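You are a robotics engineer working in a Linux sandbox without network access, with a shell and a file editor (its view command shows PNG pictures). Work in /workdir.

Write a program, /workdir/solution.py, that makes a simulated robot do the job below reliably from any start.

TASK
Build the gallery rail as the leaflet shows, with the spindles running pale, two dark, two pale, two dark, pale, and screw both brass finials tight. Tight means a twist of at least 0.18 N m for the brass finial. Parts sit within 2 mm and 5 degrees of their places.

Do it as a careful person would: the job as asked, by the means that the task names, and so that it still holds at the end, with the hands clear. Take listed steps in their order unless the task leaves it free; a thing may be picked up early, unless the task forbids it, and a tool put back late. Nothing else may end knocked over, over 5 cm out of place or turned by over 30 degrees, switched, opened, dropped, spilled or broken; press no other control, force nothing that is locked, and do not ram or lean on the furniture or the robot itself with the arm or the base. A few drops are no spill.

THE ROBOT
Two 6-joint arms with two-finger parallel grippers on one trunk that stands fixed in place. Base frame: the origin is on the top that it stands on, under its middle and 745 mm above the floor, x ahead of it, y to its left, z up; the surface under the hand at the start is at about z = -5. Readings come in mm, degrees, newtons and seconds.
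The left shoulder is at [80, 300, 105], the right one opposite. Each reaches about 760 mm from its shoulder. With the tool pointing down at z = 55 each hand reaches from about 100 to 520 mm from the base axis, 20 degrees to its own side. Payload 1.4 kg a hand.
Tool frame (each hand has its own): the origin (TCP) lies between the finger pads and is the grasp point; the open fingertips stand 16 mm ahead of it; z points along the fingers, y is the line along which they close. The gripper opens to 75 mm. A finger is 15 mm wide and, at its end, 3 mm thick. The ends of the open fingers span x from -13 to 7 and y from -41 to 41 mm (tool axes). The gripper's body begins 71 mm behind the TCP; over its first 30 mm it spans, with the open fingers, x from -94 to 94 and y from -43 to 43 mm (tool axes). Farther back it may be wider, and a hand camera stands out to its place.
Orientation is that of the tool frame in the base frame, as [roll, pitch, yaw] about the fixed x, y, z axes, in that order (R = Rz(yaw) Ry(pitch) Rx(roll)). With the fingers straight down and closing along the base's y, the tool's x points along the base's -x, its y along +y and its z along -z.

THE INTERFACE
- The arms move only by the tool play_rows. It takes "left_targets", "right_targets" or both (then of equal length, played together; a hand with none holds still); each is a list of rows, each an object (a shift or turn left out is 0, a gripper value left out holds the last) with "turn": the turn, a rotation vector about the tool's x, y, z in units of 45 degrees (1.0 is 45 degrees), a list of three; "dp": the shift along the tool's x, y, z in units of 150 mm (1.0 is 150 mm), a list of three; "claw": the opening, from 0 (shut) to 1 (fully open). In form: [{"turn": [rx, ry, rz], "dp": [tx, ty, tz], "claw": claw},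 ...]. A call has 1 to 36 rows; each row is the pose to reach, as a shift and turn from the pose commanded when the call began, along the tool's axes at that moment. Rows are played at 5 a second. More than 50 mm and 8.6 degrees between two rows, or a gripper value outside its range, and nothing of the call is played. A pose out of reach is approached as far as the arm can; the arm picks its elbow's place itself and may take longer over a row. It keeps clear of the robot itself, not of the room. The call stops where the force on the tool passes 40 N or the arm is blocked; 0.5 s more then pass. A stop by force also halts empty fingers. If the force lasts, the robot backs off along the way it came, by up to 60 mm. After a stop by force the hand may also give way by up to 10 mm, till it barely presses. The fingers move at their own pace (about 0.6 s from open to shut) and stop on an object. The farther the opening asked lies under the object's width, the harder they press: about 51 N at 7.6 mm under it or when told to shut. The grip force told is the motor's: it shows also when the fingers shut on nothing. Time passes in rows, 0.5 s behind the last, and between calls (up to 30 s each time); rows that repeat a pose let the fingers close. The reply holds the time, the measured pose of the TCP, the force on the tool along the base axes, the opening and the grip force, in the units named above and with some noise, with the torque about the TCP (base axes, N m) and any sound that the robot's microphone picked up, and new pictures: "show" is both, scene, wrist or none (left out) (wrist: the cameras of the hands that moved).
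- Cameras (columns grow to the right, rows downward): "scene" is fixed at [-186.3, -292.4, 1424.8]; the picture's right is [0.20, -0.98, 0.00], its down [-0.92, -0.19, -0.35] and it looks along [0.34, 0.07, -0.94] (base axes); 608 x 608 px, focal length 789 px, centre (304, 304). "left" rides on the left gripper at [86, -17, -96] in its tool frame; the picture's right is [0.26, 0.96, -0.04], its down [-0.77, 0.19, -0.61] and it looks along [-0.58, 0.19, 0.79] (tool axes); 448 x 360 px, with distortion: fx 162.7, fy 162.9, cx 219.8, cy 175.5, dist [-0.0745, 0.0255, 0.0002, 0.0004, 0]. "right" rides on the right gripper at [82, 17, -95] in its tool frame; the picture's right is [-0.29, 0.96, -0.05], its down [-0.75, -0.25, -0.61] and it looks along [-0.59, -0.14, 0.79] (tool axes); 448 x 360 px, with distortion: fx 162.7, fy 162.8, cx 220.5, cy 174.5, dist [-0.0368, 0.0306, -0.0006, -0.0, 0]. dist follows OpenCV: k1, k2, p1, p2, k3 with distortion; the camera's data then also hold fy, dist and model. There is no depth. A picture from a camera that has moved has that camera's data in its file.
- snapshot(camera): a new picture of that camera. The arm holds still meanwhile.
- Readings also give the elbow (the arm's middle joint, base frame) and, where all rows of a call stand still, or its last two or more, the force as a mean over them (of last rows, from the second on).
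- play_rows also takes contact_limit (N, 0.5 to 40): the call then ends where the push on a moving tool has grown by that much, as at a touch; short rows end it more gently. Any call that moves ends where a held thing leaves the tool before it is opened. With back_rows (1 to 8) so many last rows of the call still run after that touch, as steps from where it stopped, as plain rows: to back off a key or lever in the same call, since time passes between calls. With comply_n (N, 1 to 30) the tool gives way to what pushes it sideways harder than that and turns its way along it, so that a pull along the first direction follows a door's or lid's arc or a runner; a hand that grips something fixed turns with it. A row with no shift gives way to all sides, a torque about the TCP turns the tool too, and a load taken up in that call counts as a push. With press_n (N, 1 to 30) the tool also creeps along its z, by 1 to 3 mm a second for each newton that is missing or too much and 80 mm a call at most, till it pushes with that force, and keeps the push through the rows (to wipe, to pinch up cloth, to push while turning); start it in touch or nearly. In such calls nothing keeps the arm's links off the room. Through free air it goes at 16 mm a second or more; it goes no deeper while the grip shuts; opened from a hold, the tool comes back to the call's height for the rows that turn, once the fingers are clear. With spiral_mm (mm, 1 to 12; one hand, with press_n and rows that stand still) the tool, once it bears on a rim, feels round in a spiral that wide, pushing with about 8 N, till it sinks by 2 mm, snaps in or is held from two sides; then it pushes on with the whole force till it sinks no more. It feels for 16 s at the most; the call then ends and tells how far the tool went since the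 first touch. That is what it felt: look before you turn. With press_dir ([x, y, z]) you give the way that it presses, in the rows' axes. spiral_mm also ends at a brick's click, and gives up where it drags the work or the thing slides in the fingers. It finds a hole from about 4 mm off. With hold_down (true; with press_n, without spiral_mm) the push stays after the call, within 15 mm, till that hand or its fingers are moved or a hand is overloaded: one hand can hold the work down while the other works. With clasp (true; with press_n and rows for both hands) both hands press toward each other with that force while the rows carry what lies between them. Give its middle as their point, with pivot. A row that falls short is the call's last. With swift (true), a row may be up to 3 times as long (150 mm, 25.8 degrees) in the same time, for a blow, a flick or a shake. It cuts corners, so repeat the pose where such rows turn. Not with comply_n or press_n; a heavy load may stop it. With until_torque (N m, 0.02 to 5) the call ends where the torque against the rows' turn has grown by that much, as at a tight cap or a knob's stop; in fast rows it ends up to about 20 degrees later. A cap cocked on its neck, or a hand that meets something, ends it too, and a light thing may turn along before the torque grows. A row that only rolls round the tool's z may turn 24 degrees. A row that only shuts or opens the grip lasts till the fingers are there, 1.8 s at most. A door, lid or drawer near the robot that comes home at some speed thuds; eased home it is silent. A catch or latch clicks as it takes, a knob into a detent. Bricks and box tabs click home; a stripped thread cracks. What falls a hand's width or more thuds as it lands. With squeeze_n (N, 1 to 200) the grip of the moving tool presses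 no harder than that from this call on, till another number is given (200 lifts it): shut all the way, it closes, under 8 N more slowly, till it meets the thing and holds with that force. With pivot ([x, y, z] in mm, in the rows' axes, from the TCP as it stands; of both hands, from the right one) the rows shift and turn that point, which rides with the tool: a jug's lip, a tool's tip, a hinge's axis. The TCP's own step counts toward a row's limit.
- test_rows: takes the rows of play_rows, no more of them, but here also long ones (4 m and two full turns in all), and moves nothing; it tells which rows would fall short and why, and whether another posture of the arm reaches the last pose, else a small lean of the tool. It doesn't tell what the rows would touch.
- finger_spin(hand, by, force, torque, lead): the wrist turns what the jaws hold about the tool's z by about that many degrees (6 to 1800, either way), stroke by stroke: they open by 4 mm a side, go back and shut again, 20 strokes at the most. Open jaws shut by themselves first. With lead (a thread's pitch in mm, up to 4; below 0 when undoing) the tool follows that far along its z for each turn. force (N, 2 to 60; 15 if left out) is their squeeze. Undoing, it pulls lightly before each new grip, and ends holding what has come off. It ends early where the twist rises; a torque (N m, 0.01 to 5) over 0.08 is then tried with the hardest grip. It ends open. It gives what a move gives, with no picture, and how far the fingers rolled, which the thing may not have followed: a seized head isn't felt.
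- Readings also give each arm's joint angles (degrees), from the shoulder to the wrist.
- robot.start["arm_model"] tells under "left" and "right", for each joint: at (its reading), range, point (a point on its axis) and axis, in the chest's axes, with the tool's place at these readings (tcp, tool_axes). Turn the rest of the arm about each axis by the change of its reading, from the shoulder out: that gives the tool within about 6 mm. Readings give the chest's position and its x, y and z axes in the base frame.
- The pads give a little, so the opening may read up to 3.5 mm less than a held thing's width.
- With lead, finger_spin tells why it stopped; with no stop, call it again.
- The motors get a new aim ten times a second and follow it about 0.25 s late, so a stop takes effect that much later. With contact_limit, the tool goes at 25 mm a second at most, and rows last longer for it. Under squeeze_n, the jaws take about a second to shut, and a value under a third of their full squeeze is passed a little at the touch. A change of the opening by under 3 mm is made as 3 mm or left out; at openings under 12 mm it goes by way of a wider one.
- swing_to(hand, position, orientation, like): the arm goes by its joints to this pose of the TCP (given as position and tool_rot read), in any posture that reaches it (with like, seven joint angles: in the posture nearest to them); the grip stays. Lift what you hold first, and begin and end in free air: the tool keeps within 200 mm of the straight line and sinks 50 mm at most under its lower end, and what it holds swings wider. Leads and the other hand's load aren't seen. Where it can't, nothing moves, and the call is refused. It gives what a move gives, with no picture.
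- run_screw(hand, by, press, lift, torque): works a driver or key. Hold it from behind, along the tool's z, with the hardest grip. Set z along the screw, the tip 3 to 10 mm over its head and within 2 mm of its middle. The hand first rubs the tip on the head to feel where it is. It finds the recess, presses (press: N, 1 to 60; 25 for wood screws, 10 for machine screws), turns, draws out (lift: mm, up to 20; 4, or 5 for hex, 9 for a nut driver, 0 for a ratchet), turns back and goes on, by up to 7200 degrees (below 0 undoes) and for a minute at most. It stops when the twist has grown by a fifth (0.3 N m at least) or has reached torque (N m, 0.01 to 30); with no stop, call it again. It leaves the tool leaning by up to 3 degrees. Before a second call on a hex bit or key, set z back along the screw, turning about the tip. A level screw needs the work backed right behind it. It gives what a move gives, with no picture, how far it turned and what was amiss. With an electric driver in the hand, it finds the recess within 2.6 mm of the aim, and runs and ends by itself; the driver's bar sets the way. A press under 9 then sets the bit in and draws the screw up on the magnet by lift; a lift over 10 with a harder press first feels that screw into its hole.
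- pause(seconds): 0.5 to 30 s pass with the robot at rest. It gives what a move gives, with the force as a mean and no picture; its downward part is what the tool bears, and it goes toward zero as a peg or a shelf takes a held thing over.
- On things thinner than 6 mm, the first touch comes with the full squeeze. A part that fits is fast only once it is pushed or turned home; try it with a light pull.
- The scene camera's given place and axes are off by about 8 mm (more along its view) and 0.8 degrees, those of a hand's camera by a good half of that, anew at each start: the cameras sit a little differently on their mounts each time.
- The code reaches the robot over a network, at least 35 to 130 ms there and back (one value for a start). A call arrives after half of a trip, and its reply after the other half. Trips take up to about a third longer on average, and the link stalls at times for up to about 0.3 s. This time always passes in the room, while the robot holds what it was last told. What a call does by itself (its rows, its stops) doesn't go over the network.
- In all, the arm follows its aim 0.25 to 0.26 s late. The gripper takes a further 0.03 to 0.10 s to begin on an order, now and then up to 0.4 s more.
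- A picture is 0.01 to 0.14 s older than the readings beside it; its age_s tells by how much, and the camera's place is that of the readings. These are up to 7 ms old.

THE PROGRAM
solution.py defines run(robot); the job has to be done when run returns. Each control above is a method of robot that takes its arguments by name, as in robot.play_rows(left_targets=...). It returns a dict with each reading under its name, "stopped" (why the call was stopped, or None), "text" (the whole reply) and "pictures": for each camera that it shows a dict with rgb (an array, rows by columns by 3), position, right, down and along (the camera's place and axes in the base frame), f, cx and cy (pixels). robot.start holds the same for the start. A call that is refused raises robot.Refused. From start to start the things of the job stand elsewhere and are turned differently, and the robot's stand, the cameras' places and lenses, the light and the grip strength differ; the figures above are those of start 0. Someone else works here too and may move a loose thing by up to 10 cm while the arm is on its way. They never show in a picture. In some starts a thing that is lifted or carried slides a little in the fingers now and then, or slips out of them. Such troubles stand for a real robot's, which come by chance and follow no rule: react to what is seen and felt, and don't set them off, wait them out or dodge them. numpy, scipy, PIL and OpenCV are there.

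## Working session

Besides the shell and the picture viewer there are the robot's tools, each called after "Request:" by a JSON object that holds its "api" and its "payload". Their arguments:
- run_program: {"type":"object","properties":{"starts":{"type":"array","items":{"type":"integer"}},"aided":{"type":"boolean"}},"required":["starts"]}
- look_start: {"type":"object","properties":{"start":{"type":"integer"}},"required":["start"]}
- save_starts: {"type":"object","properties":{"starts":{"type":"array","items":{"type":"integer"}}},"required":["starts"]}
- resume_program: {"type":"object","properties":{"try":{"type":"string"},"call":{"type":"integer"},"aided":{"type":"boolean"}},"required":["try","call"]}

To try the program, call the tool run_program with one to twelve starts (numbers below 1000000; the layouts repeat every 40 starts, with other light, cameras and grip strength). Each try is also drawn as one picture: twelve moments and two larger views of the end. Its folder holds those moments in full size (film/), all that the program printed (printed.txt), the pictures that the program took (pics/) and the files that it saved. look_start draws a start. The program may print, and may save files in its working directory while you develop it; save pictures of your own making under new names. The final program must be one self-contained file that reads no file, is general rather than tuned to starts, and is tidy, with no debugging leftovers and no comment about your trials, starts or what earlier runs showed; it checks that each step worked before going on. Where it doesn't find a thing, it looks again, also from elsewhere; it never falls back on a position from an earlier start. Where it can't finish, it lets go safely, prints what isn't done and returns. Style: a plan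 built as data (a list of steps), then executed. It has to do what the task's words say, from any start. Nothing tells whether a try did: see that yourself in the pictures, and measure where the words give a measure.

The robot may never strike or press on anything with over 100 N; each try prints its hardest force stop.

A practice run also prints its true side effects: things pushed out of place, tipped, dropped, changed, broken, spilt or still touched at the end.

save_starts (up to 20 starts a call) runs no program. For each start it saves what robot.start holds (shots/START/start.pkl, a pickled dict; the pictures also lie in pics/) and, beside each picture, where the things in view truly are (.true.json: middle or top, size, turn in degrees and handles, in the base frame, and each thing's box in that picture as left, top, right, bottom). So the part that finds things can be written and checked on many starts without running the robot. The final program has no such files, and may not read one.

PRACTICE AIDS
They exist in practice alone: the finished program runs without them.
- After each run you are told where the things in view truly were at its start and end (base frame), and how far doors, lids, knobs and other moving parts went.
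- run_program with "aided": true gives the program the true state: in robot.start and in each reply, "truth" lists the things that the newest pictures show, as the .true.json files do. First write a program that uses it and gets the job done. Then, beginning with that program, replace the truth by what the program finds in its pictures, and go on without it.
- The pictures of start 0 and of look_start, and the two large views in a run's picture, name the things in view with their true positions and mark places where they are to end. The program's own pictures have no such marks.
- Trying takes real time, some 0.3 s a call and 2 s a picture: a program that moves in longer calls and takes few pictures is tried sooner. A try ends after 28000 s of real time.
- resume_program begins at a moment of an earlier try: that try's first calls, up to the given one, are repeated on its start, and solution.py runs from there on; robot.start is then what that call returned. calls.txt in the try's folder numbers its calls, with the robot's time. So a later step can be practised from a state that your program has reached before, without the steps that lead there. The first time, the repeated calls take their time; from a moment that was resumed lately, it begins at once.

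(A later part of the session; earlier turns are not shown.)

```bash
cd /workdir && cat src/i_survey.py
```

```text
# ----------------------------------------------------------------------------- finding things

LOOKOUT = np.array([0.0, -20, 100, 84, 90, 0])
SWINGS, WIDER_SWINGS = (0, 55, -55), (80, 28, -28, -80)
WORK_AREA = np.array([[-120.0, -900], [850, 900]])
RESTING = looseness((0.5, 0.5, 10), (10, 10, 2))


def lookout(swing):
    return LOOKOUT + swing * np.eye(6)[0]


def sweep(bench, swings=SWINGS):
    """Pictures all round each arm, from close above its own foot; the arms end parked."""
    views = []
    for arm in bench.arms:
        for swing in swings:
            arm.travel(lookout(swing), FULL_OPENING)
            views.append(arm.look())
        arm.park()
    return views


def overview(bench):
    """The scene camera's picture, set right by the board."""
    picture = bench.robot.snapshot(camera="scene")["pictures"]["scene"]
    view = View(picture, bench.base() @ camera_pose(picture))
    bench.blank_robot(view)
    if bench.board_found:
        slopes = difference(AS_IS, view.frame @ inverse(nudged(view.frame, np.eye(6) * 0.01))).T / 0.01
        doubt = slopes @ np.linalg.inv(looseness(0.8, 9)) @ slopes.T
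        view.frame = inverse(align(view, doubt, bench.but(*bench.all_of(BOARD))).frame) @ view.frame
    seen(view)  # dev
    bench.scene = view
    return view


def on_table(bench, spots):
    """Those of the spots that lie around the board or within the table's edges, as the scene camera shows them."""
    table = ndimage.grey_opening(bench.scene.colour_map("any", bench.things) <= 0, 9)
    shown = bench.scene.look_up(ndimage.grey_closing(table, 75), bench.scene.project(spots[:, :3]))
    return spots[shown | (BOARD.bounds.distance(spots[:, :3]) < 170)]


def strewn(bench, count):
    """Random spots (x, y, z, heading) at the table's height before the robot."""
    spots = RANDOM.uniform([*WORK_AREA[0], 0, -180], [*WORK_AREA[1], 0, 180], (count, 4))
    spots[:, :2], spots[:, 2] = place(bench.base(), spots[:, :3])[:, :2], TABLE
    return spots


def scattered(centre, reach, count):
    return RANDOM.uniform([-reach, -reach, 0, -180], [reach, reach, 0, 180], (count, 4)) + (*centre[:2], TABLE, 0)


def search(views, shape, known, spots):
    """The spot and stance in which the views show the shape best, and how clearly (up to 1 a view)."""
    images = [view.colour_map(shape.colour, known) for view in views]
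    spread = np.array([1, 1, 0, 0]) * np.median(shape.size) / 4 + [2, 2, 0, 1200 / shape.size.max()]
    found = []
    for stance in shape.stances:
        def score(spots):
            return sum(view.presence(image, shape, flat(spots) @ stance) for view, image in zip(views, images))

        def promise(spots):
            cores = place(flat(spots) @ stance, shape.middle + (shape.inside[:8] - shape.middle) / 2)
            return sum(view.look_up(image, view.project(cores)).mean(-1) for view, image in zip(views, images))

        spot, clarity = climb(score, best_of(promise, spots, len(spots) // 25 + 100), spread)
        found.append((clarity, spot, stance))
    return sorted(found, key=lambda each: -each[0])


def find_board(bench, views):
    """Makes the board the frame of everything; its row of holes is on the robot's side."""
    images = [view.colour_map("warm") for view in views]
    level = BOARD_THICKNESS + TABLE_HEIGHT

    def presence(spots):
        return np.array([view.presence(image, BOARD, bench.base() @ flat(spots)) for view, image in zip(views, images)])

    spot, clarity = climb(lambda spots: presence(spots).sum(0),
                          RANDOM.uniform([100, -500, level, -180], [600, 500, level, 0], (6000, 4)), [20, 20, 0, 6])
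    trace("board", spot, clarity)  # dev
    if clarity < 0.6:
        return
    order = np.argsort(-presence([spot])[:, 0])
    bench.calibration.expect_board(spot)
    bench.things = [Thing(BOARD, AS_IS), Thing(CLAMPS, AS_IS)] + [Thing(ROD, shift(rod)) for rod in RODS]
    for view in (views[index] for index in order):
        if view.arm:
            view.arm.trim = np.zeros(6)
            view.arm.sight_board(view)
    bench.board_found = bool(bench.calibration.sightings)


def viewpoints(arm, room, target, distances, lean=22, count=2500):
    """Free postures in which the hand's camera faces a point; with the tool's poses and the camera's places."""
    leans = RANDOM.normal(size=(count, 3)) * (lean, lean, 0)
    tools = pose(rotation(leans)) @ turn(UP, RANDOM.uniform(-180, 180, count)) @ TOOL_DOWN
    rays = unit(RANDOM.uniform([-0.55, -0.7, 1], [0.55, -0.2, 1], (count, 3))) * RANDOM.uniform(*distances, (count, 1))
    tools = shift(target - origin(tools @ arm.field.frame @ shift(rays))) @ tools
    postures, eyes = arm.posture(tools), origin(tools @ arm.field.frame)
    good = in_range(postures, 4) & (angle_between(eyes - target, UP) < 35 + lean)
    good &= np.cumsum(good) <= 600
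    if good.any():
        good[good] = room.clearance(arm.true(postures[good])) > 1.5 * TRAVEL_GAP
    return postures[good], tools[good], eyes[good]


def share_in_sight(arm, tools, points, things, balls):
    """How many of the points the hand's camera shows at each tool pose, past its fingers, the things and the balls."""
    eyes = origin(tools @ arm.field.frame)[:, None]
    shown = ~arm.field.hidden(place(inverse(tools), points), [])
    for part in (part for thing in things for part in thing.boxes()):
        shown &= part.entry(eyes, points - eyes, margin=1) > 0.98
    centres = balls[:, :3] - eyes
    along = unit(points - eyes) @ np.swapaxes(centres, 1, 2)
    nearest = np.clip(along, 0, 0.96 * norm(points - eyes)[..., None])
    return (shown & (norm(centres)[:, None] ** 2 + nearest * (nearest - 2 * along) > (balls[:, 3] + 4) ** 2).all(-1)).mean(-1)


def board_in_sight(arm, tools, balls):
    return share_in_sight(arm, tools, BOARD_TOP.inside[::3], arm.bench.but(*arm.bench.all_of(BOARD)), balls)


def board_views(bench, arm, count=6):
    """Pictures of the board, rather from above, in postures that differ as much as they can."""
    views, room = [], arm.room(FULL_OPENING)
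    for _ in range(count):
        choices = [viewpoints(arm, room, point + 20 * Y, (210, 340), count=1500) for point in (RODS[0] * 0.7, 0 * X, RODS[1] * 0.7)]
        postures, tools, eyes = map(np.concatenate, zip(*choices))
        if not len(postures):
            break
        earlier = np.array([each.joints for each in bench.calibration.sightings if each.side == arm.side] + [LOOKOUT])
        novelty = cdist(postures * (1, 1, 1, 1, 1.5, 0.7), earlier * (1, 1, 1, 1, 1.5, 0.7)).min(1)
        novelty *= np.minimum(board_in_sight(arm, tools, room.robot), 0.5) / 0.5 * unit(eyes * (0, 1, 1) - 30 * Y)[:, 2]
        arm.travel(postures[(novelty - effort(arm.joints, postures) / 40).argmax()])
        views.append(arm.look())
    return views


def learn_errors(bench, arm, views):
    """Fits an arm's errors to its pictures of the board, beginning with the one that makes them agree best."""
    calibration, tries = bench.calibration, [(0, [])]
    proven = [sighting for sighting in calibration.sightings if sighting.side in calibration.proven]
    for first in range(len(views)):
        calibration.rest_on(proven)
        for view in views[first:] + views[:first] + views:
            arm.trim = np.zeros(6)
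            arm.sight_board(view)
        tries.append((sum(sorted(view.anchored for view in views)[-5:]) / 5, calibration.sightings))
        trace("agreement", tries[-1][0])  # dev
        if tries[-1][0] > 0.94:
            break
    agreement, sightings = max(tries, key=lambda each: each[0])
    calibration.rest_on(sightings if agreement > 0.82 else proven)
    if agreement <= 0.82:
        raise Trouble(f"the {arm.name} hand's pictures of the board do not agree")
    calibration.proven.add(arm.side)


def refresh(bench, views):
    """Gives earlier hand pictures the benefit of the calibration as it now stands."""
    for view in views:
        if view.arm:
            view.arm.trim = np.zeros(6)
            view.frame = view.arm.tool(view.joints) @ bench.calibration.mount(view.arm.side)


def close_view(bench, things, earlier):
    """A picture of things from close by, from another side than the earlier ones, and with the board if it can be."""
    points = np.vstack([thing.probes() for thing in things])
    points, options = points[RANDOM.permutation(len(points))[:50]], []
    target = (points.min(0) + points.max(0)) / 2
    covers, nearest = bench.but(*things, *bench.near(target)), 160 + 0.6 * norm(points - target).max()
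    for arm, distances in itertools.product(bench.arms, ((nearest, nearest + 80), (nearest + 80, nearest + 230))):
        room = replace(arm.room(FULL_OPENING), floor=PARTS_TOP)
        postures, tools, eyes = viewpoints(arm, room, target, distances)
        novelty = np.min([angle_between(eyes - target, view.eye - target) for view in earlier] + [np.full(len(eyes), 50)], 0)
        merit = 150 * share_in_sight(arm, tools, points, covers, room.robot) + 30 * board_in_sight(arm, tools, room.robot)
        merit += novelty - norm(eyes - target) / 5 - effort(arm.joints, postures) / 40 - effort(arm.other.joints, PARKED) / 40
        options += [(value, arm, posture) for value, posture in zip(merit, postures)]
    if not options:
        raise Trouble("no hand gets a view of that spot")
    _, arm, posture = max(options, key=lambda option: option[0])
    arm.travel(posture, FULL_OPENING)
    return arm.look()


def recognise(views, shapes, centre, reach, others):
    """The thing of one of these shapes whose outline two of the views show best near a point, if any."""
    found = []
    for shape in shapes:
        for clarity, spot, stance in search(views, shape, others, scattered(centre, reach, 3000 + 100 * reach)):
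            if clarity < 0.3 * len(views):
                continue
            standing, covers = abs(stance[2, 2]) > 0.5, others + Thing(shape, flat(spot)).contents()
            swings = ((0, 30, 60) if shape is POST else (0,)) if standing else range(0, 360, 30 if shape is FINIAL else 180)
            for swing in swings:
                fits = [fit([view], shape, flat(spot + (0, 0, 0, swing)), RESTING, covers, (6, 4, 3, 2, 2), stance) for view in views]
                fits = sorted(fits, key=lambda each: -each.share * min(each.matched, 40))[:2]
                apart = norm(origin(fits[0].frame) - origin(fits[1].frame))
                merit = np.mean([each.share * min(each.matched / 12, 1) for each in fits]) + clarity / len(views) / 2 - apart / 100
                found.append((merit, Thing(shape, levelled(fits[0].frame) @ stance)))
                trace("   ?", shape.name, round(stance[2, 2]), swing, clarity, [(f.matched, f.share) for f in fits], apart, merit)  # dev
    return max(found, key=lambda each: each[0], default=(0, None))


def examine(bench, guess, shapes, views):
    """What close pictures, which are added to the views, show at the place of a guess."""
    close = []
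    for enough in (np.inf, 1.05, 0.95, 0.85):
        with bench.imagined(added=[guess]):
            close.append(close_view(bench, [guess], close))
        views.append(close[-1])
        if len(close) > 1:
            merit, thing = recognise(close, shapes, guess.middle(), 40, bench.things)
            if merit > enough:
                return thing
            if merit < 0.4 + 0.08 * len(close):
                break
    return None


def levelled(frame):
    return flat([*origin(frame)[:2], TABLE, heading(frame)])


def find(bench, views, shapes, around=None):
    """A thing of one of these shapes that is not yet known: picks a likely spot, then looks at it closely."""
    mistaken = []
    for _ in range(4):
        spots = on_table(bench, strewn(bench, 100000) if around is None else scattered(around, 160, 15000))
        for spot in mistaken:
            spots = spots[norm(spots[:, :2] - spot[:2]) > 70]
        if not len(spots):
            break
        clarity, spot, stance, shape = max((search(views, shape, bench.things, spots)[0] + (shape,) for shape in shapes),
                                           key=lambda each: each[0])
        trace("candidate", shape.name, clarity, place(bench.calibration.board(), [spot[:3]])[0])  # dev
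        if clarity < 0.5:
            break
        with suppress(Trouble):
            if thing := examine(bench, Thing(shape, flat(spot) @ stance), shapes, views):
                trace("found", thing.shape.name, place(bench.calibration.board(), [thing.middle()])[0], thing.frame[2, 2], true_place(bench, thing.shape, thing.frame))  # dev
                return thing
        mistaken.append(spot)
    return None


def sketch(bench, views, shape):
    """Enters a large thing where the views show it best, without a closer look."""
    spots = strewn(bench, 60000) if shape is LEAFLET else on_table(bench, strewn(bench, 60000))
    clarity, spot, stance = search(views, shape, bench.but(*bench.all_of(shape)), spots)[0]
    trace("sketch", shape.name, clarity, place(bench.calibration.board(), [spot[:3]])[0])  # dev
    bench.things = bench.but(*bench.all_of(shape)) + [Thing(shape, flat(spot) @ stance)][:int(clarity > 0.5)]


def survey_board(bench):
    """Finds the board and learns each arm's errors by it."""
    views = bench.views
    for swings in (SWINGS, WIDER_SWINGS):
        if not bench.board_found:
            views += sweep(bench, swings)
            find_board(bench, views + [overview(bench)])
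            refresh(bench, views)
    if not bench.board_found:
        raise Trouble("the board is nowhere to be seen")
    views.append(overview(bench))
    sketch(bench, views, LEAFLET)
    for arm in bench.arms:
        if not bench.calibration.knows(arm):
            close = board_views(bench, arm)
            learn_errors(bench, arm, close)
            views += close
    refresh(bench, views)
    trace("calibration", bench.calibration.values[:4], [sum(s.side == k for s in bench.calibration.sightings) for k in (1, -1)])  # dev
    for shape in (LEAFLET, POST_BLOCK):
        sketch(bench, views, shape)


def survey_parts(bench):
    for kinds, count in (([RAIL], 1), ([SPINDLE_BLOCK], 1), ([POST, FINIAL], 2)):
        while shapes := [shape for shape in kinds if len(bench.all_of(shape)) < count]:
            thing = find(bench, bench.views, shapes)
            if not thing:
                bench.views = sweep(bench, WIDER_SWINGS) + [overview(bench)]
                raise Trouble(f"a {shapes[0].name} is still missing")
            bench.things += [thing] + thing.contents()
    bench.floor = TABLE
```

```bash
cd /workdir && cat src/j_routes.py src/k_sight.py
```

```text
# ----------------------------------------------------------------------------- choosing grips

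STAND_OFF, FINGER_PLAY = 50.0, 11.0
REGRIP, AWKWARD = 8.0, 18.0                         # costs: of taking a thing anew, and of a hold that hardly works
VARIATION = np.array([12, 12, 14, 2.5, 3, 1])       # how far a hold may be varied where nothing else will do


def hold(spot, lean, short=0.0, skew=(0, 0, 0)):
    """The tool's frame in a thing's; a negative lean brings the camera toward its foot, for a good view."""
    return shift(spot) @ pose(rotation(skew)) @ TOOL_DOWN @ turn(Y, lean) @ shift(-short * UP)


def leaning_cost(lean):
    return abs(lean + 15) / (10 if lean > 0 else 20)


class Handling:
    """The holds for a kind of thing, with their costs; rough ones only serve to fetch it nearer."""

    def __init__(self, width, exact, rough, tips=((0, 0, 0),)):
        self.width, self.tips = width, np.array(tips)
        self.holds, self.costs = map(np.array, zip(*exact, *rough))
        self.rough = np.arange(len(self.holds)) >= len(exact)


BARREL, MAKESHIFT = 22 * UP, 8
HANDLING = {
    SPINDLE: Handling(12.5, [(hold(66 * UP, lean), leaning_cost(lean)) for lean in (-45, -30, -15, 0, 12)]
                      + [(hold(66 * UP, lean, 11), 6) for lean in (-62, 48)],
                      [(hold(36 * UP, lean, 12), 2) for lean in (-130, -110, -90, 50, 70, 90)]),
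    POST: Handling(23.5, [(hold(58 * UP, lean, 3), leaning_cost(lean)) for lean in (-60, -45, -30, -15, 0, 15, 30)]
                   + [(hold(60 * UP, lean, 8), 5) for lean in (-62, 48)]
                   + [(hold(38 * UP, lean), MAKESHIFT) for lean in range(-32, 20, 8)]
                   + [(hold(64 * UP, lean, 11), MAKESHIFT) for lean in range(-64, -48, 2)],
                   [(hold(42 * UP, lean, 8), 2) for lean in (-130, -110, -90, 50, 70, 90)]
                   + [(hold(30 * UP, 118, 8), 4)]
                   + [(hold(55 * UP, lean, 0, skew * UP), MAKESHIFT) for lean in (-60, -40) for skew in (-20, 20)]),
    RAIL: Handling(25.4, [(hold((along, 0, 19), lean), abs(along) / 5 + abs(lean) / 10)
                          for along in (0, -25, 25) for lean in (-25, -12, 0, 12)],
                   [(hold((0, 0, 8), 0, 13, skew * X), MAKESHIFT + abs(skew) / 2) for skew in (-14, -7, 7, 14)], RODS),
    FINIAL: Handling(25.0, [(hold(BARREL, lean, 8), 1 if lean < -30 else 0) for lean in (-74, -62, -20, 0, 20, 47, 58)],
                     [(hold(BARREL, lean, 8), 0) for lean in (-133, -110, -90, 72, 90, 110)]
                     + [(hold(BARREL, lean + side, 12, skew * X), MAKESHIFT + abs(skew) / 5)
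                        for side in (-90, 90) for lean in range(-48, 49, 12) for skew in range(-90, 90, 15)]),
}


@dataclass
class Site:
    """Where a thing rests, and at which heights above that it has to find its way into or onto something."""
    frame: np.ndarray
    mouths: tuple = ()

    @property
    def rise(self):
        return max([SPINDLE_TENON, *self.mouths]) + 13


SEATS = {
    SPINDLE: [Site(shift(hole - SPINDLE_TENON * UP), (SPINDLE_TENON,)) for hole in HOLES],
    POST: [Site(shift(rod - POST_TENON * UP), (ROD_TOP + POST_TENON, POST_TENON)) for rod in RODS],
    RAIL: [Site(shift(POST_HEIGHT * UP), (ROD_TOP - POST_HEIGHT, TOP_TENON))],
    FINIAL: [Site(shift(rod + (ROD_TOP - LEAD_IN) * UP), (LEAD_IN,)) for rod in RODS],
}


def over(thing, seat):
    offset = origin(thing.frame) - origin(seat.frame)
    return norm(offset[:2]) < 6 and offset[2] > -10 and thing.frame[2, 2] > 0.95


def site_of(thing):
    """Where a thing is now; over one of its seats, it has to rise past that seat's mouths."""
    for seat in SEATS[thing.shape]:
        if over(thing, seat):
            return Site(thing.frame, (seat.mouths[0] + origin(seat.frame)[2] - origin(thing.frame)[2],))
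    return Site(thing.frame)


def occupant(bench, shape, seat):
    """The thing that is in a seat or stuck on its way into it."""
    return next((thing for thing in bench.all_of(shape) if over(thing, seat)), None)


def span(shape, holds):
    """How wide the thing is between the fingers in each of these holds."""
    return np.where(np.abs(holds[..., 2, 1]) > 0.6, shape.size[2], HANDLING[shape].width)


def strain(postures):
    """A cost for postures with joints near their ends."""
    room = np.minimum(postures - JOINT_LOW - JOINT_RESERVE, JOINT_HIGH - postures)
    return (np.maximum(1 - room / (15, 15, 25, 12, 25, 25), 0) ** 2).sum(-1) * 3


def approach(arm, tools, rise):
    """The postures at these tool poses, on the way to them, and after lifting."""
    return arm.posture(np.array([tools, tools @ shift(-STAND_OFF / 2 * UP), tools @ shift(-STAND_OFF * UP), shift(rise * UP) @ tools]))


def access(arm, thing, site, holds, leeway=0):
    """What it costs the arm to take or put the thing there, for each of its twins and each hold."""
    tools = site.frame @ thing.shape.twins[:, None] @ holds
    postures = approach(arm, tools, site.rise)
    reached = in_range(postures[0], 1 - leeway) & in_range(postures, -1.5 - leeway / 2).all(0) & (tools[..., 2, 2] < -0.25)
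    costs, widths = np.full(reached.shape, np.inf), span(thing.shape, holds)
    for width in set(widths):
        room, good = arm.room(width + FINGER_PLAY, without=[thing]), reached & (widths == width)
        hands = move_balls(tools[good], room.carried)
        good[good] = (hands[..., 2] - hands[..., 3]).min(-1) > TABLE - leeway
        if good.any():
            gaps = room.clearance(arm.true(postures[:, good].reshape(-1, 6))).reshape(len(postures), -1)
            tightness = 4 / np.maximum(gaps, 1).min(0) + 10 / np.maximum(gaps[2:], 1).min(0)
            costs[good] = np.where(gaps.min(0) > -leeway, tightness + strain(postures[:, good]).max(0), np.inf)
    return costs + np.abs(postures[0, ..., 5]) / 200


def options(bench, thing, site, chosen=True, leeway=0):
    """The least cost of each of the chosen holds for each arm."""
    handling = HANDLING[thing.shape]
    costs = np.full((len(bench.arms), len(handling.holds)), np.inf)
    chosen = chosen & ~(handling.rough & bool(site.mouths))
    costs[:, chosen] = [access(arm, thing, site, handling.holds[chosen], leeway).min(0) for arm in bench.arms]
    return costs + handling.costs / 2


def improvise(arm, thing):
    """How much room there is at best for a variation of one of the holds, and that hold."""
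    holds = (thing.shape.twins[:, None] @ HANDLING[thing.shape].holds).reshape(-1, 4, 4)
    holds = holds[(thing.frame @ holds)[:, 2, 2] < -0.25]
    widths, rise = span(thing.shape, holds), max([0, *site_of(thing).mouths]) + 10
    rooms = {width: arm.room(width + FINGER_PLAY, without=[thing]) for width in set(widths)}

    def varied(samples):
        return nudged(holds[samples[..., 0].astype(int)], np.clip(samples[..., 1:], -1, 1) * VARIATION)

    def score(samples):
        tools = thing.frame @ varied(samples)
        postures = approach(arm, tools, rise)
        steepness = np.minimum(-0.3 - tools[:, 2, 2], 0.55 - np.abs(tools[:, 2, 1]))
        spare = np.minimum(2 * joint_room(postures).min(0) + 3, 30 * steepness)
        for width, room in rooms.items():
            if (chosen := (spare > -25) & (widths[samples[:, 0].astype(int)] == width)).any():
                gaps = room.clearance(arm.true(postures[:, chosen].reshape(-1, 6))).reshape(len(postures), -1)
                spare[chosen] = np.maximum(np.minimum(spare[chosen], gaps.min(0)), -25)
        return spare - norm(samples[:, 1:]) ** 2 / 2

    starts = RANDOM.permutation(max(len(holds), 1000))[:2500] % len(holds)
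    spread = np.append(0, np.full(6, 0.5))
    sample, spare = climb(score, RANDOM.normal(size=(len(starts), 7)) * spread + np.outer(starts, spread == 0), spread)
    return spare, varied(sample)


def table_sites(bench, thing, stances, count):
    """Free places on the table, within easy reach, where the thing can be put down."""
    spots = on_table(bench, strewn(bench, 150 * count))
    base = place(bench.calibration.board(), spots[:, :3])
    reach = np.minimum(*(norm((base - shoulder(side))[:, :2]) for side in SIDES.values()))
    spots = spots[(reach > 130) & (reach < 430) & (base[:, 0] > 140) & (np.abs(base[:, 1]) < 520)]
    frames = flat(spots) @ np.array([stances[number % len(stances)] for number in range(len(spots))])
    points = place(frames, thing.shape.balls[:, :3])
    boxes = [part for each in bench.but(thing) for part in each.boxes()] + [part.moved(bench.base()) for part in FOOT_PLATES]
    gaps = np.min([part.distance(points).min(-1) for part in boxes], 0)
    inside = place(bench.calibration.board(), points)[..., 0].min(-1) > 110
    return [Site(frame) for frame in frames[inside & (gaps > (35 if thing.shape is RAIL else 60))][:count]]


def detours(bench, thing, here, there):
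    """First legs to places from which another grip takes the thing on, with the cost of the whole way."""
    sites = table_sites(bench, thing, thing.shape.stances[:2 if thing.shape is POST else 1], 90)
    if thing.shape is SPINDLE:
        sites += [seat for seat in SEATS[SPINDLE] if not occupant(bench, SPINDLE, seat)]
    chosen = HANDLING[thing.shape].costs < MAKESHIFT
    for costs in (here.min(0), there.min(0)):
        chosen |= costs < np.sort(costs)[4]
    middles = [options(bench, thing, site, chosen) for site in sites]
    onward = [(middle + there).min() for middle in middles]
    for site, middle, rest in zip(sites, middles, onward):
        longer = [(middle + other).min() + further + REGRIP for other, further in zip(middles, onward)]
        yield (here + middle).min() + REGRIP + min(rest, *longer), here + middle, site


def route(bench, thing, here, goal, direct=True):
    """The first leg of the cheapest way to bring a thing to a site: arm, hold and where that leg ends."""
    here, there = here + thing.wear, options(bench, thing, goal)
    if not np.isfinite(there).any():
        there = options(bench, thing, goal, leeway=3)
    legs = [((here + there).min() if direct else np.inf, here + there, goal)]
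    if legs[0][0] > REGRIP + 6:
        legs += detours(bench, thing, here, there)
    total, choices, site = min(legs, key=lambda leg: leg[0])
    if not np.isfinite(total):
        raise Trouble(f"no arm can bring the {thing.shape.name} to its place")
    arm, index = np.unravel_index(choices.argmin(), choices.shape)
    thing.wear = thing.wear + 2 * (choices == choices.min())
    trace("route", thing.shape.name, total, bench.arms[arm].name, index, "direct" if site is goal else origin(site.frame))  # dev
    return bench.arms[arm], HANDLING[thing.shape].holds[index], site

# ----------------------------------------------------------------------------- keeping an eye on things

HELD_SHARE, HOVER, HOME = 0.45, 5.0, 3.2


def sight_resting(bench, views, thing):
    """Refines where a thing rests; tells whether it is there at all."""
    prior = {RAIL: looseness((0.5, 0.3, 1.5), (0.5, 4, 1.5)),
             FINIAL: looseness((0.5, 0.5, 8), (4, 4, 1))}.get(thing.shape, looseness((0.5, 0.5, 6), (3.5, 3.5, 1)))
    level = flat([*thing.middle()[:2], TABLE, heading(thing.frame)])
    stance = inverse(level) @ thing.frame
    found = best_fit(views, thing.shape, level, prior, bench.but(thing), stance, starts=10)
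    trace("sight", thing.shape.name, found.matched, found.share, difference(level, found.frame))  # dev
    if found.share > thing.least_share():
        thing.frame = found.frame @ stance
    return found.share > thing.least_share()


def height(shape, frame, seat):
    """How far the higher end of a thing at this pose is above a seat."""
    tips = HANDLING[shape].tips
    return (place(frame, tips) - place(seat, tips))[:, 2].max()


def sight_seated(bench, views, thing, seat):
    """Tells whether a thing shows in a seat or, clearly better, stuck above it; notes which."""
    shape, covers = thing.shape, bench.but(thing, *bench.all_of(ROD))
    turns = (1.5, 1.5, 0.3) if shape is RAIL else 1
    found = replace(fit(views, shape, seat, looseness(0.4, 0.8), covers, (3, 2, 2)), frame=seat)
    stuck = best_fit(views, shape, shift(UP) @ seat, looseness(turns, (0.7, 0.7, 7)), covers, starts=10)
    trace("seated?", shape.name, found.matched, found.share, stuck.share, height(shape, stuck.frame, seat), height(shape, thing.frame, seat), true_place(bench, shape, seat))  # dev
    margin = 0.12 if height(shape, thing.frame, seat) < HOME else 0.04
    if shape is not FINIAL and height(shape, stuck.frame, seat) > HOME and stuck.share > found.share + margin:
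        found = stuck
    if shows := found.share > 0.75 * thing.least_share():
        thing.frame = found.frame
    return shows


def steadied(bench, view, near):
    """The view, set right across its line of sight by the rod and the post near a point."""
    spot, spread = shift(near), 0.5 if view.anchored else 2.0
    frame, prior = spot, looseness(0.02, spread) + steadfast(near - view.eye)
    for thing in bench.all_of(POST) + bench.all_of(ROD):
        if norm((origin(thing.frame) - near)[:2]) < 30 and not thing.doubtful:
            covers = bench.but(thing, *bench.all_of(ROD, BOARD)) + bench.loads()
            found = fit([view], thing.shape, frame, prior, covers + [Thing(BOARD, shift(-2 * UP))], stance=inverse(spot) @ thing.frame)
            trace("steadied", view.arm.name, view.anchored, thing.shape.name, found.matched, found.share, origin(found.frame) - near)  # dev
            if found.matched > 7 and found.share > 0.6:
                frame, prior, spread = found.frame, prior + found.information, 0.5
    view.frame, view.slack = spot @ inverse(frame) @ view.frame, spread * view.focal / norm(near - view.eye)
    return view


def pictures_of_work(arm):
    """A picture from the hand, and one from the other hand if that is watching."""
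    views = [steadied(arm.bench, arm.look(), origin(arm.load_frame() if arm.held else arm.tool()))]
    if arm.other.watched is None:
        views[0].slack = 0.01
    else:
        views.append(steadied(arm.bench, arm.other.look(), arm.other.watched))
    return views


def sight_held(arm, afresh=False):
    """Refines how the held thing sits in the fingers, and looks further if it may have slid in them."""
    views, shape = pictures_of_work(arm), arm.held.shape
    tool, covers = arm.tool(views[0].joints), arm.bench.but(*arm.bench.all_of(ROD))
    if shape is FINIAL and views[0].eye[2] < origin(tool)[2] + 15:
        views = views[-1:]          # brass does not stand out against the room
    unseen = steadfast(place(arm.grip, [shape.middle])[0] - origin(inverse(tool) @ views[0].frame)) * (len(views) == 1)
    turns = np.array((0.3, 0.5, 0.3) if shape is FINIAL else (0.8, 1, 2))
    found = fit(views, shape, tool, looseness(turns, 1.5) + unseen, covers, stance=arm.first_grip)
    if found.in_sight > 10 and (afresh or found.share < 0.7):
        turns += (0, 10 * (found.share < 0.7), 0) if shape is FINIAL else (1.2, 3, 0.5)
        slipped = looseness(turns, (15 if shape is RAIL and len(views) > 1 else 5, 1.5, 5))
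        other = best_fit(views, shape, tool, slipped + unseen / 40, covers, arm.first_grip)
        trace("   afresh", found.matched, found.share, "->", other.matched, other.share, difference(tool, other.frame))  # dev
        if other.share > max(HELD_SHARE, found.share + (-0.04 if afresh and len(views) > 1 else 0.15)):
            arm.first_grip, found = inverse(tool) @ other.frame @ arm.first_grip, replace(other, frame=tool)
    if found.share > HELD_SHARE:
        arm.grip = inverse(tool) @ found.frame @ arm.first_grip
    trace("in hand", [int(view.anchored > 0) for view in views], found.matched, found.share, difference(tool, found.frame), true_place(arm.bench, shape, arm.load_frame()))  # dev
    return found.share > HELD_SHARE or found.in_sight <= 10


def watch(arm, seat, mouth):
    """Has the other hand watch the held thing go to its seat, from a side that tells most and is new."""
    bench, watcher, shape = arm.bench, arm.other, arm.held.shape
    hovering, tool = shift((mouth + HOVER) * UP) @ seat, seat @ inverse(arm.grip)
    stations = np.array([hovering @ inverse(arm.grip), tool, tool @ shift(-STAND_OFF * UP)])
    bodies = arm_balls(arm.side, arm.stand(), arm.true(arm.posture(stations)), arm.balls())
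    room, choices = watcher.room(FULL_OPENING, alone=False), []
    room.robot = np.vstack([room.robot, bodies[bodies[..., 3] > 8]])
    balls = np.vstack([bodies[0], move_balls(bench.base(), TRUNK_BALLS)])
    own_eye, last_eye = origin(stations[0] @ arm.field.frame), origin(watcher.tool() @ watcher.field.frame)
    for tip, distances in itertools.product(place(hovering, HANDLING[shape].tips), ((150, 240), (240, 420))):
        postures, tools, eyes = viewpoints(watcher, room, tip - mouth / 4 * UP, distances, 40, 8000)
        probes = place(hovering, shape.inside)
        probes = np.vstack([probes[np.argsort(norm(probes - tip))[:30]], np.linspace(tip, tip - (mouth + 2) * 0.7 * UP, 10)])
        merit = share_in_sight(watcher, tools, probes, bench.but(*bench.all_of(ROD)), balls) ** 2 / norm(eyes - tip)
        merit *= 0.1 + np.minimum(board_in_sight(watcher, tools, balls), 0.4)
        merit *= norm(np.cross(unit(eyes - tip), X if shape is RAIL else unit(own_eye - tip))) ** 2 * (1.5 - unit(eyes - tip)[:, 2])
        if watcher.watched is not None:
            merit *= np.minimum(angle_between(eyes - tip, last_eye - tip), 40)
        choices += [(value, posture, tip) for value, posture in zip(merit, postures) if value > 0]
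    for _, posture, tip in sorted(choices, key=lambda choice: -choice[0])[:40:13]:
        with suppress(Trouble):
            watcher.travel(posture, FULL_OPENING, alone=False)
            watcher.watched = tip
            trace("watch", len(choices), origin(watcher.tool() @ watcher.field.frame) - tip, own_eye - tip)  # dev
            return


def paleness(bench, views, spindles):
    """How much brighter than the middle of them each spindle shows, as a logarithm; NaN if it is out of sight."""
    totals, counts = np.zeros((2, len(spindles)))
    for view in views:
        levels = np.full(len(spindles), np.nan)
        for number, spindle in enumerate(spindles):
            points = place(spindle.frame, np.arange(28, 74, 3)[:, None] * UP)
            points = points[~view.hidden(points, bench.but(spindle))]
            if len(points) >= 4:
                levels[number] = np.log(max(np.median(view.look_up(view.image[..., 0], view.project(points))), 1))
        shown = np.isfinite(levels)
        if shown.sum() > len(spindles) / 2:
            totals[shown] += levels[shown] - (levels[shown].min() + levels[shown].max()) / 2
            counts += shown
    return np.where(counts > 0, totals / np.maximum(counts, 1), np.nan)


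def tell_colours(bench, views=()):
    """Labels half of the spindles as pale and half as dark; gives the pictures that it went by."""
    spindles, views = bench.all_of(SPINDLE), list(views)
    for _ in range(5):
        levels = paleness(bench, views, spindles)
        dark, pale = np.split(np.sort(levels), 2)
        trace("paleness", levels)  # dev
        if len(views) >= 2 and np.isfinite(levels).all() and pale[0] - dark[-1] > 0.2:
            for spindle, level in zip(spindles, levels):
                spindle.label = "pale" if level >= pale[0] else "dark"
            return views
        views.append(close_view(bench, spindles, views))
    raise Trouble("the pale and the dark spindles cannot be told apart")
```

```bash
cd /workdir && cat src/l_skills.py src/m_screwing.py
```

```text
# ----------------------------------------------------------------------------- taking and putting

PECKS = np.vstack([np.zeros((4, 3)), 1.4 * circle(4), 2.4 * circle(8)[1::2]])


def best_tool(arm, thing, site, grip):
    """The tool pose that suits the arm best among those for this hold."""
    costs = access(arm, thing, site, grip[None], leeway=4)[:, 0]
    if not np.isfinite(costs.min()):
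        raise Trouble(f"the {arm.name} hand cannot get there with the {thing.shape.name}")
    tools = site.frame @ thing.shape.twins @ grip
    return tools[(costs + effort(arm.joints, arm.posture(tools)) / 600).argmin()]


def widest_opening(arm, thing, tool):
    """How far the fingers may open around the thing without touching its neighbours."""
    postures = arm.true(arm.posture(tool @ shift(np.linspace(0, -STAND_OFF, 5)[:, None] * UP)))
    openings = span(thing.shape, inverse(thing.frame) @ tool) + np.array([24, 19, 15, FINGER_PLAY])
    gaps = [min(arm.room(opening, without=[thing]).clearance(postures).min(), 6) for opening in openings]
    return openings[np.argmax(gaps + openings / 5)]


def back_off(arm, opening, distance=STAND_OFF):
    arm.relax()
    arm.held = None
    arm.fingers(opening)
    arm.line(arm.tool() @ shift(-distance * UP), 0.3, partly=True)


def take(arm, thing, grip, exact):
    """Grips a thing with this hold and lifts it clear."""
    bench, site, name = arm.bench, site_of(thing), thing.shape.name
    tool = best_tool(arm, thing, site, grip)
    opening, grip, views = widest_opening(arm, thing, tool), inverse(thing.frame) @ tool, []
    arm.travel(arm.posture(tool @ shift(-STAND_OFF * UP)), opening)
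    thing.doubtful = True
    for distance in (22, 0):
        views.append(arm.look())
        if not sight_resting(bench, views, thing):
            arm.line(tool @ shift(-STAND_OFF * UP), partly=True)
            raise Trouble(f"the {name} does not show where it was")
        tool, views[-1].slack = thing.frame @ grip, 2.0
        if arm.line(tool @ shift(-distance * UP), 0.25, contact_limit=10):
            break
    else:
        arm.settle(tool, 1.0, 2)
    if norm(origin(arm.tool()) - origin(tool)) > 6:
        back_off(arm, opening)
        raise Trouble(f"the hand met something on its way to the {name}")
    arm.fingers(0)
    trace("gripped", arm.opening, difference(tool, arm.tool()), true_place(bench, thing.shape, thing.frame))  # dev
    excess = arm.opening - HANDLING[thing.shape].width
    if excess < -4 or exact and excess > 3:
        back_off(arm, opening)
        raise Trouble(f"the fingers did not close squarely on the {name}")
    arm.grip = arm.first_grip = nudged(AS_IS, difference(arm.tool(), tool) * (0, 1, 0, 1, 0, 1)) @ inverse(grip)
    arm.held = thing
    bench.things.remove(thing)
    arm.line(shift(site.rise * UP) @ arm.tool(), 0.25, partly=True)


def aim(arm, frame, tries=4):
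    """Brings the held thing to a pose, by eye; tells whether it showed well."""
    tips = HANDLING[arm.held.shape].tips
    for _ in range(tries):
        arm.line(frame @ inverse(arm.grip), 0.25)
        shows = sight_held(arm)
        misses = place(arm.load_frame(), tips) - place(frame, tips)
        trace("aim", misses.ravel(), rotation_vector(arm.load_frame() @ inverse(frame)))  # dev
        if norm(misses[:, :2]).max() < 0.5 + 0.2 * len(tips):
            break
    return shows


def above(arm, seat):
    return height(arm.held.shape, arm.load_frame(), seat)


def size_up(arm, seat, site, watched):
    """Holds the thing over its seat and sees how it sits in the fingers, if need be with the other hand's help."""
    arm.line(shift(site.rise * UP) @ seat @ inverse(arm.grip), 0.25)
    if watched or not sight_held(arm, afresh=True):
        watch(arm, seat, site.mouths[0])
        if not sight_held(arm, afresh=True):
            raise Trouble(f"the {arm.held.shape.name} does not show in the fingers as it should")
    posture = arm.posture(seat @ inverse(arm.grip))
    if not in_range(posture, -6) or arm.room().clearance(arm.true(posture[None])) < -6:
        raise Trouble(f"the {arm.held.shape.name} has slid too far in the fingers")


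def start_thread(arm, seat):
    """Turns a finial a little on its rod and pulls at it lightly, so that it only stays down if the thread has caught."""
    arm.line(shift(-5 * UP) @ seat @ turn(UP, -18) @ inverse(seat) @ arm.tool(), 0.3, partly=True)
    arm.relax()
    arm.line(shift(28 * UP) @ arm.tool(), 0.15, partly=True, contact_limit=20)


def enter(arm, seat, site):
    """Gets the held thing started in its hole or on its rod, by pecking at the spot."""
    shape, mouth = arm.held.shape, site.mouths[0]
    for number, offset in enumerate(PECKS):
        size_up(arm, seat, site, number in (2, 5, 9) or number == 0 and shape is not SPINDLE)
        aim(arm, shift(offset + (mouth + HOVER) * UP) @ seat, 6 if shape is RAIL else 4)
        arm.sink(above(arm, seat) - mouth + min(16, 2.2 * mouth), 9)
        if shape is FINIAL:
            start_thread(arm, seat)
        shows = sight_held(arm)
        trace("PECK", number, above(arm, seat) - mouth, arm.reading("contact_force"))  # dev
        if shows and above(arm, seat) < (mouth + 2 if shape is FINIAL else mouth - min(8, mouth / 2)):
            return
        arm.relax()
    raise Trouble(f"the {shape.name} does not find its way in")


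def press_home(arm, seat):
    """Takes a thing that has entered down to its seat, stirring it if it catches, and harder if it has stuck before."""
    if above(arm, seat) > 40:
        arm.line(shift(24 * UP) @ seat @ inverse(arm.grip), 0.1, contact_limit=12)
        aim(arm, shift(22 * UP) @ seat, 3)
    for force, stir in ((12, 0), (12, 3), (26, 4))[:2 + arm.held.misfits]:
        arm.sink(above(arm, seat) + 1.3 * force - 4, force, stir)
        shows = sight_held(arm)
        trace("PRESS", force, above(arm, seat), arm.reading("contact_force"))  # dev
        if above(arm, seat) < HOME or not shows:
            return
        arm.relax()


def put(arm, site):
    """Carries the held thing to a site, lets go of it there, and looks whether it stays."""
    bench, thing = arm.bench, arm.held
    seat = best_tool(arm, thing, site, inverse(arm.grip)) @ arm.grip
    arm.travel(arm.posture(shift(site.rise * UP) @ seat @ inverse(arm.grip)))
    if site.mouths:
        enter(arm, seat, site)
        if thing.shape is not FINIAL:
            press_home(arm, seat)
    else:
        arm.line(shift(8 * UP) @ seat @ inverse(arm.grip), 0.25)
        arm.sink(above(arm, seat) + 6, 9)
    thing.frame = arm.load_frame()
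    bench.things.append(thing)
    back_off(arm, arm.opening + FINGER_PLAY + 2)
    if site.mouths:
        stays = sight_seated(bench, pictures_of_work(arm), thing, seat) and thing.frame is seat
    else:
        stays = sight_resting(bench, [arm.look()], thing)
    if not stays:
        thing.misfits += 1
        raise Trouble(f"the {thing.shape.name} does not show where it was put")
    thing.doubtful = False


def carry(arm, thing, grip, site):
    take(arm, thing, grip, exact=bool(site.mouths))
    put(arm, site)


def free_up(bench, thing):
    """Moves a thing that lies too awkwardly for the usual holds to a free place, with an improvised one."""
    if (options(bench, thing, site_of(thing)) + thing.wear).min() > AWKWARD:
        spare, grip, arm = max((improvise(arm, thing) + (arm,) for arm in bench.arms), key=lambda each: each[0])
        trace("improvised", thing.shape.name, arm.name, spare)  # dev
        if spare > -3:
            take(arm, thing, grip, exact=False)
            set_down(arm)


def bring(bench, thing, goal):
    """Takes a thing to a site, by way of other places where one grip does not do."""
    free_up(bench, thing)
    for _ in range(4):
        arm, grip, site = route(bench, thing, options(bench, thing, site_of(thing)), goal)
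        carry(arm, thing, grip, site)
        if site is goal:
            return
    raise Trouble(f"the {thing.shape.name} gets no nearer to its place")

# ----------------------------------------------------------------------------- screwing

SNUG, TIGHT = 0.15, 0.38        # twists in N m
FULL_THREAD = 360 * (ROD_TOP - LEAD_IN - POST_HEIGHT - RAIL_THICKNESS) / PITCH
WAYS_IN = np.array([(0, 0, -50), (-35, 0, -30), (35, 0, -30), (-45, 0, -12), (55, 0, -12)])


@dataclass
class Turner:
    """A hand that turns a finial on its rod, stroke by stroke."""
    arm: Arm
    finial: Thing
    grip: np.ndarray
    angles: np.ndarray          # the headings along one stroke that screws it down

    def tools(self, angles):
        return shift(origin(self.finial.frame)) @ turn(UP, angles) @ self.grip

    def angle(self):
        return (heading(self.arm.tool() @ inverse(self.grip)) - self.angles.mean() + 180) % 360 - 180 + self.angles.mean()

    def swing(self, angle, speed=1.0, **options):
        return self.arm.follow(self.arm.posture(self.tools(np.linspace(self.angle(), angle, 50))), speed, **options)

    def way_in(self):
        """The heading at which the open hand gets around the finial best, and the pose to start from."""
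        angles = self.angles[::2]
        tools = self.tools(angles)[:, None, None] @ shift(np.linspace(0.25, 1, 4)[:, None] * WAYS_IN[:, None])
        postures = self.arm.posture(tools)
        gaps = self.arm.room(60).clearance(self.arm.true(postures.reshape(-1, 6))).reshape(postures.shape[:-1])
        merit = np.minimum(gaps, 14).min(-1) - strain(postures).max(-1) - 100 * ~in_range(postures).all(-1)
        angle, way = np.unravel_index((merit - WAYS_IN[:, 2] / 15).argmax(), merit.shape)
        return angles[angle], tools[angle, way, -1]

    def stroke(self, start, end, speed, twist):
        """Grips at one heading and turns toward another; gives how far, and whether that twist ended it."""
        self.swing(start, opening=42)
        self.arm.fingers(0)
        if abs(self.arm.opening - HANDLING[FINIAL].width) > 4:
            self.finial.doubtful = True
            raise Trouble("the finial is not between the fingers")
        before = self.angle()
        stopped = self.swing(end, speed, until_torque=twist)
        turned = before - self.angle()
        trace("stroke", turned, bool(stopped), self.arm.reading("torque"), self.arm.reading("contact_force"), self.arm.opening)  # dev
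        self.arm.fingers(42)
        return turned, "torque" in (stopped or "")

    def screw_down(self):
        """Turns until the finial stands firm against the full twist."""
        finial, first, twist, idle = self.finial, self.angles[0], SNUG, 0
        while finial.turned < 2 * FULL_THREAD and idle < 4:
            turned, snug = self.stroke(first, self.angles[-1], 1.0, twist)
            if snug or finial.turned > 1.1 * FULL_THREAD:
                further, firm = self.stroke(first, self.angles[:13][-1], 0.25, TIGHT)
                if firm:
                    finial.turned += turned
                    return
                turned, twist = turned + further, min(twist + 0.05, TIGHT)
            finial.turned, idle = finial.turned + turned, (idle + 1) * (turned < 10)
            finial.frame = shift([*origin(finial.frame)[:2], ROD_TOP - LEAD_IN - PITCH * min(finial.turned, FULL_THREAD) / 360])
        finial.turned, finial.doubtful = 0.0, True
        raise Trouble("the finial does not get tight")


def best_turner(bench, finial):
    """The hand and hold that make the longest strokes while leaning least."""
    angles, choices = np.arange(360, -360, -5.0), []
    for arm, lean in itertools.product(bench.arms, (0, -12, 12, -25, 25, -40, 40, -60)):
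        turner = Turner(arm, finial, hold(BARREL, lean, 3), angles)
        postures = arm.posture(turner.tools(angles))
        good = in_range(postures, 3)
        if good.any():
            good[good] = arm.room(42, without=[finial]).clearance(arm.true(postures[good])) > 4
        for run in ndimage.find_objects(ndimage.label(good)[0]):
            choices.append((len(angles[run][:41]) / (1 + abs(lean) / 25), replace(turner, angles=angles[run])))
    merit, turner = max(choices, key=lambda choice: choice[0], default=(0, None))
    if merit < 2:
        raise Trouble("no hand has room to turn the finial")
    trace("turner", turner.arm.name, merit, turner.grip[2, 2], turner.angles[[0, -1]])  # dev
    return turner


def tighten(bench, seat):
    fit_part(bench, FINIAL, seat)
    finial = occupant(bench, FINIAL, seat)
    turner = best_turner(bench, finial)
    arm, (angle, outside) = turner.arm, turner.way_in()
    arm.travel(arm.posture(outside), 60)
    arm.look()
    try:
        if arm.line(turner.tools(angle), 0.25, contact_limit=10):
            raise Trouble("the hand met something on its way to the finial")
        arm.look()
        arm.settle(turner.tools(angle), 1.0, 2)
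        turner.screw_down()
    finally:
        arm.relax()
        arm.fingers(42)
        turner.swing(angle)
        arm.line(outside, 0.3, partly=True, opening=60)
    trace("tightened", finial.turned, arm.look() and true_place(bench, FINIAL, shift(-6 * UP) @ seat.frame))  # dev
    if finial.turned < FULL_THREAD - 500:
        raise Trouble("the finial binds before it is down")
```

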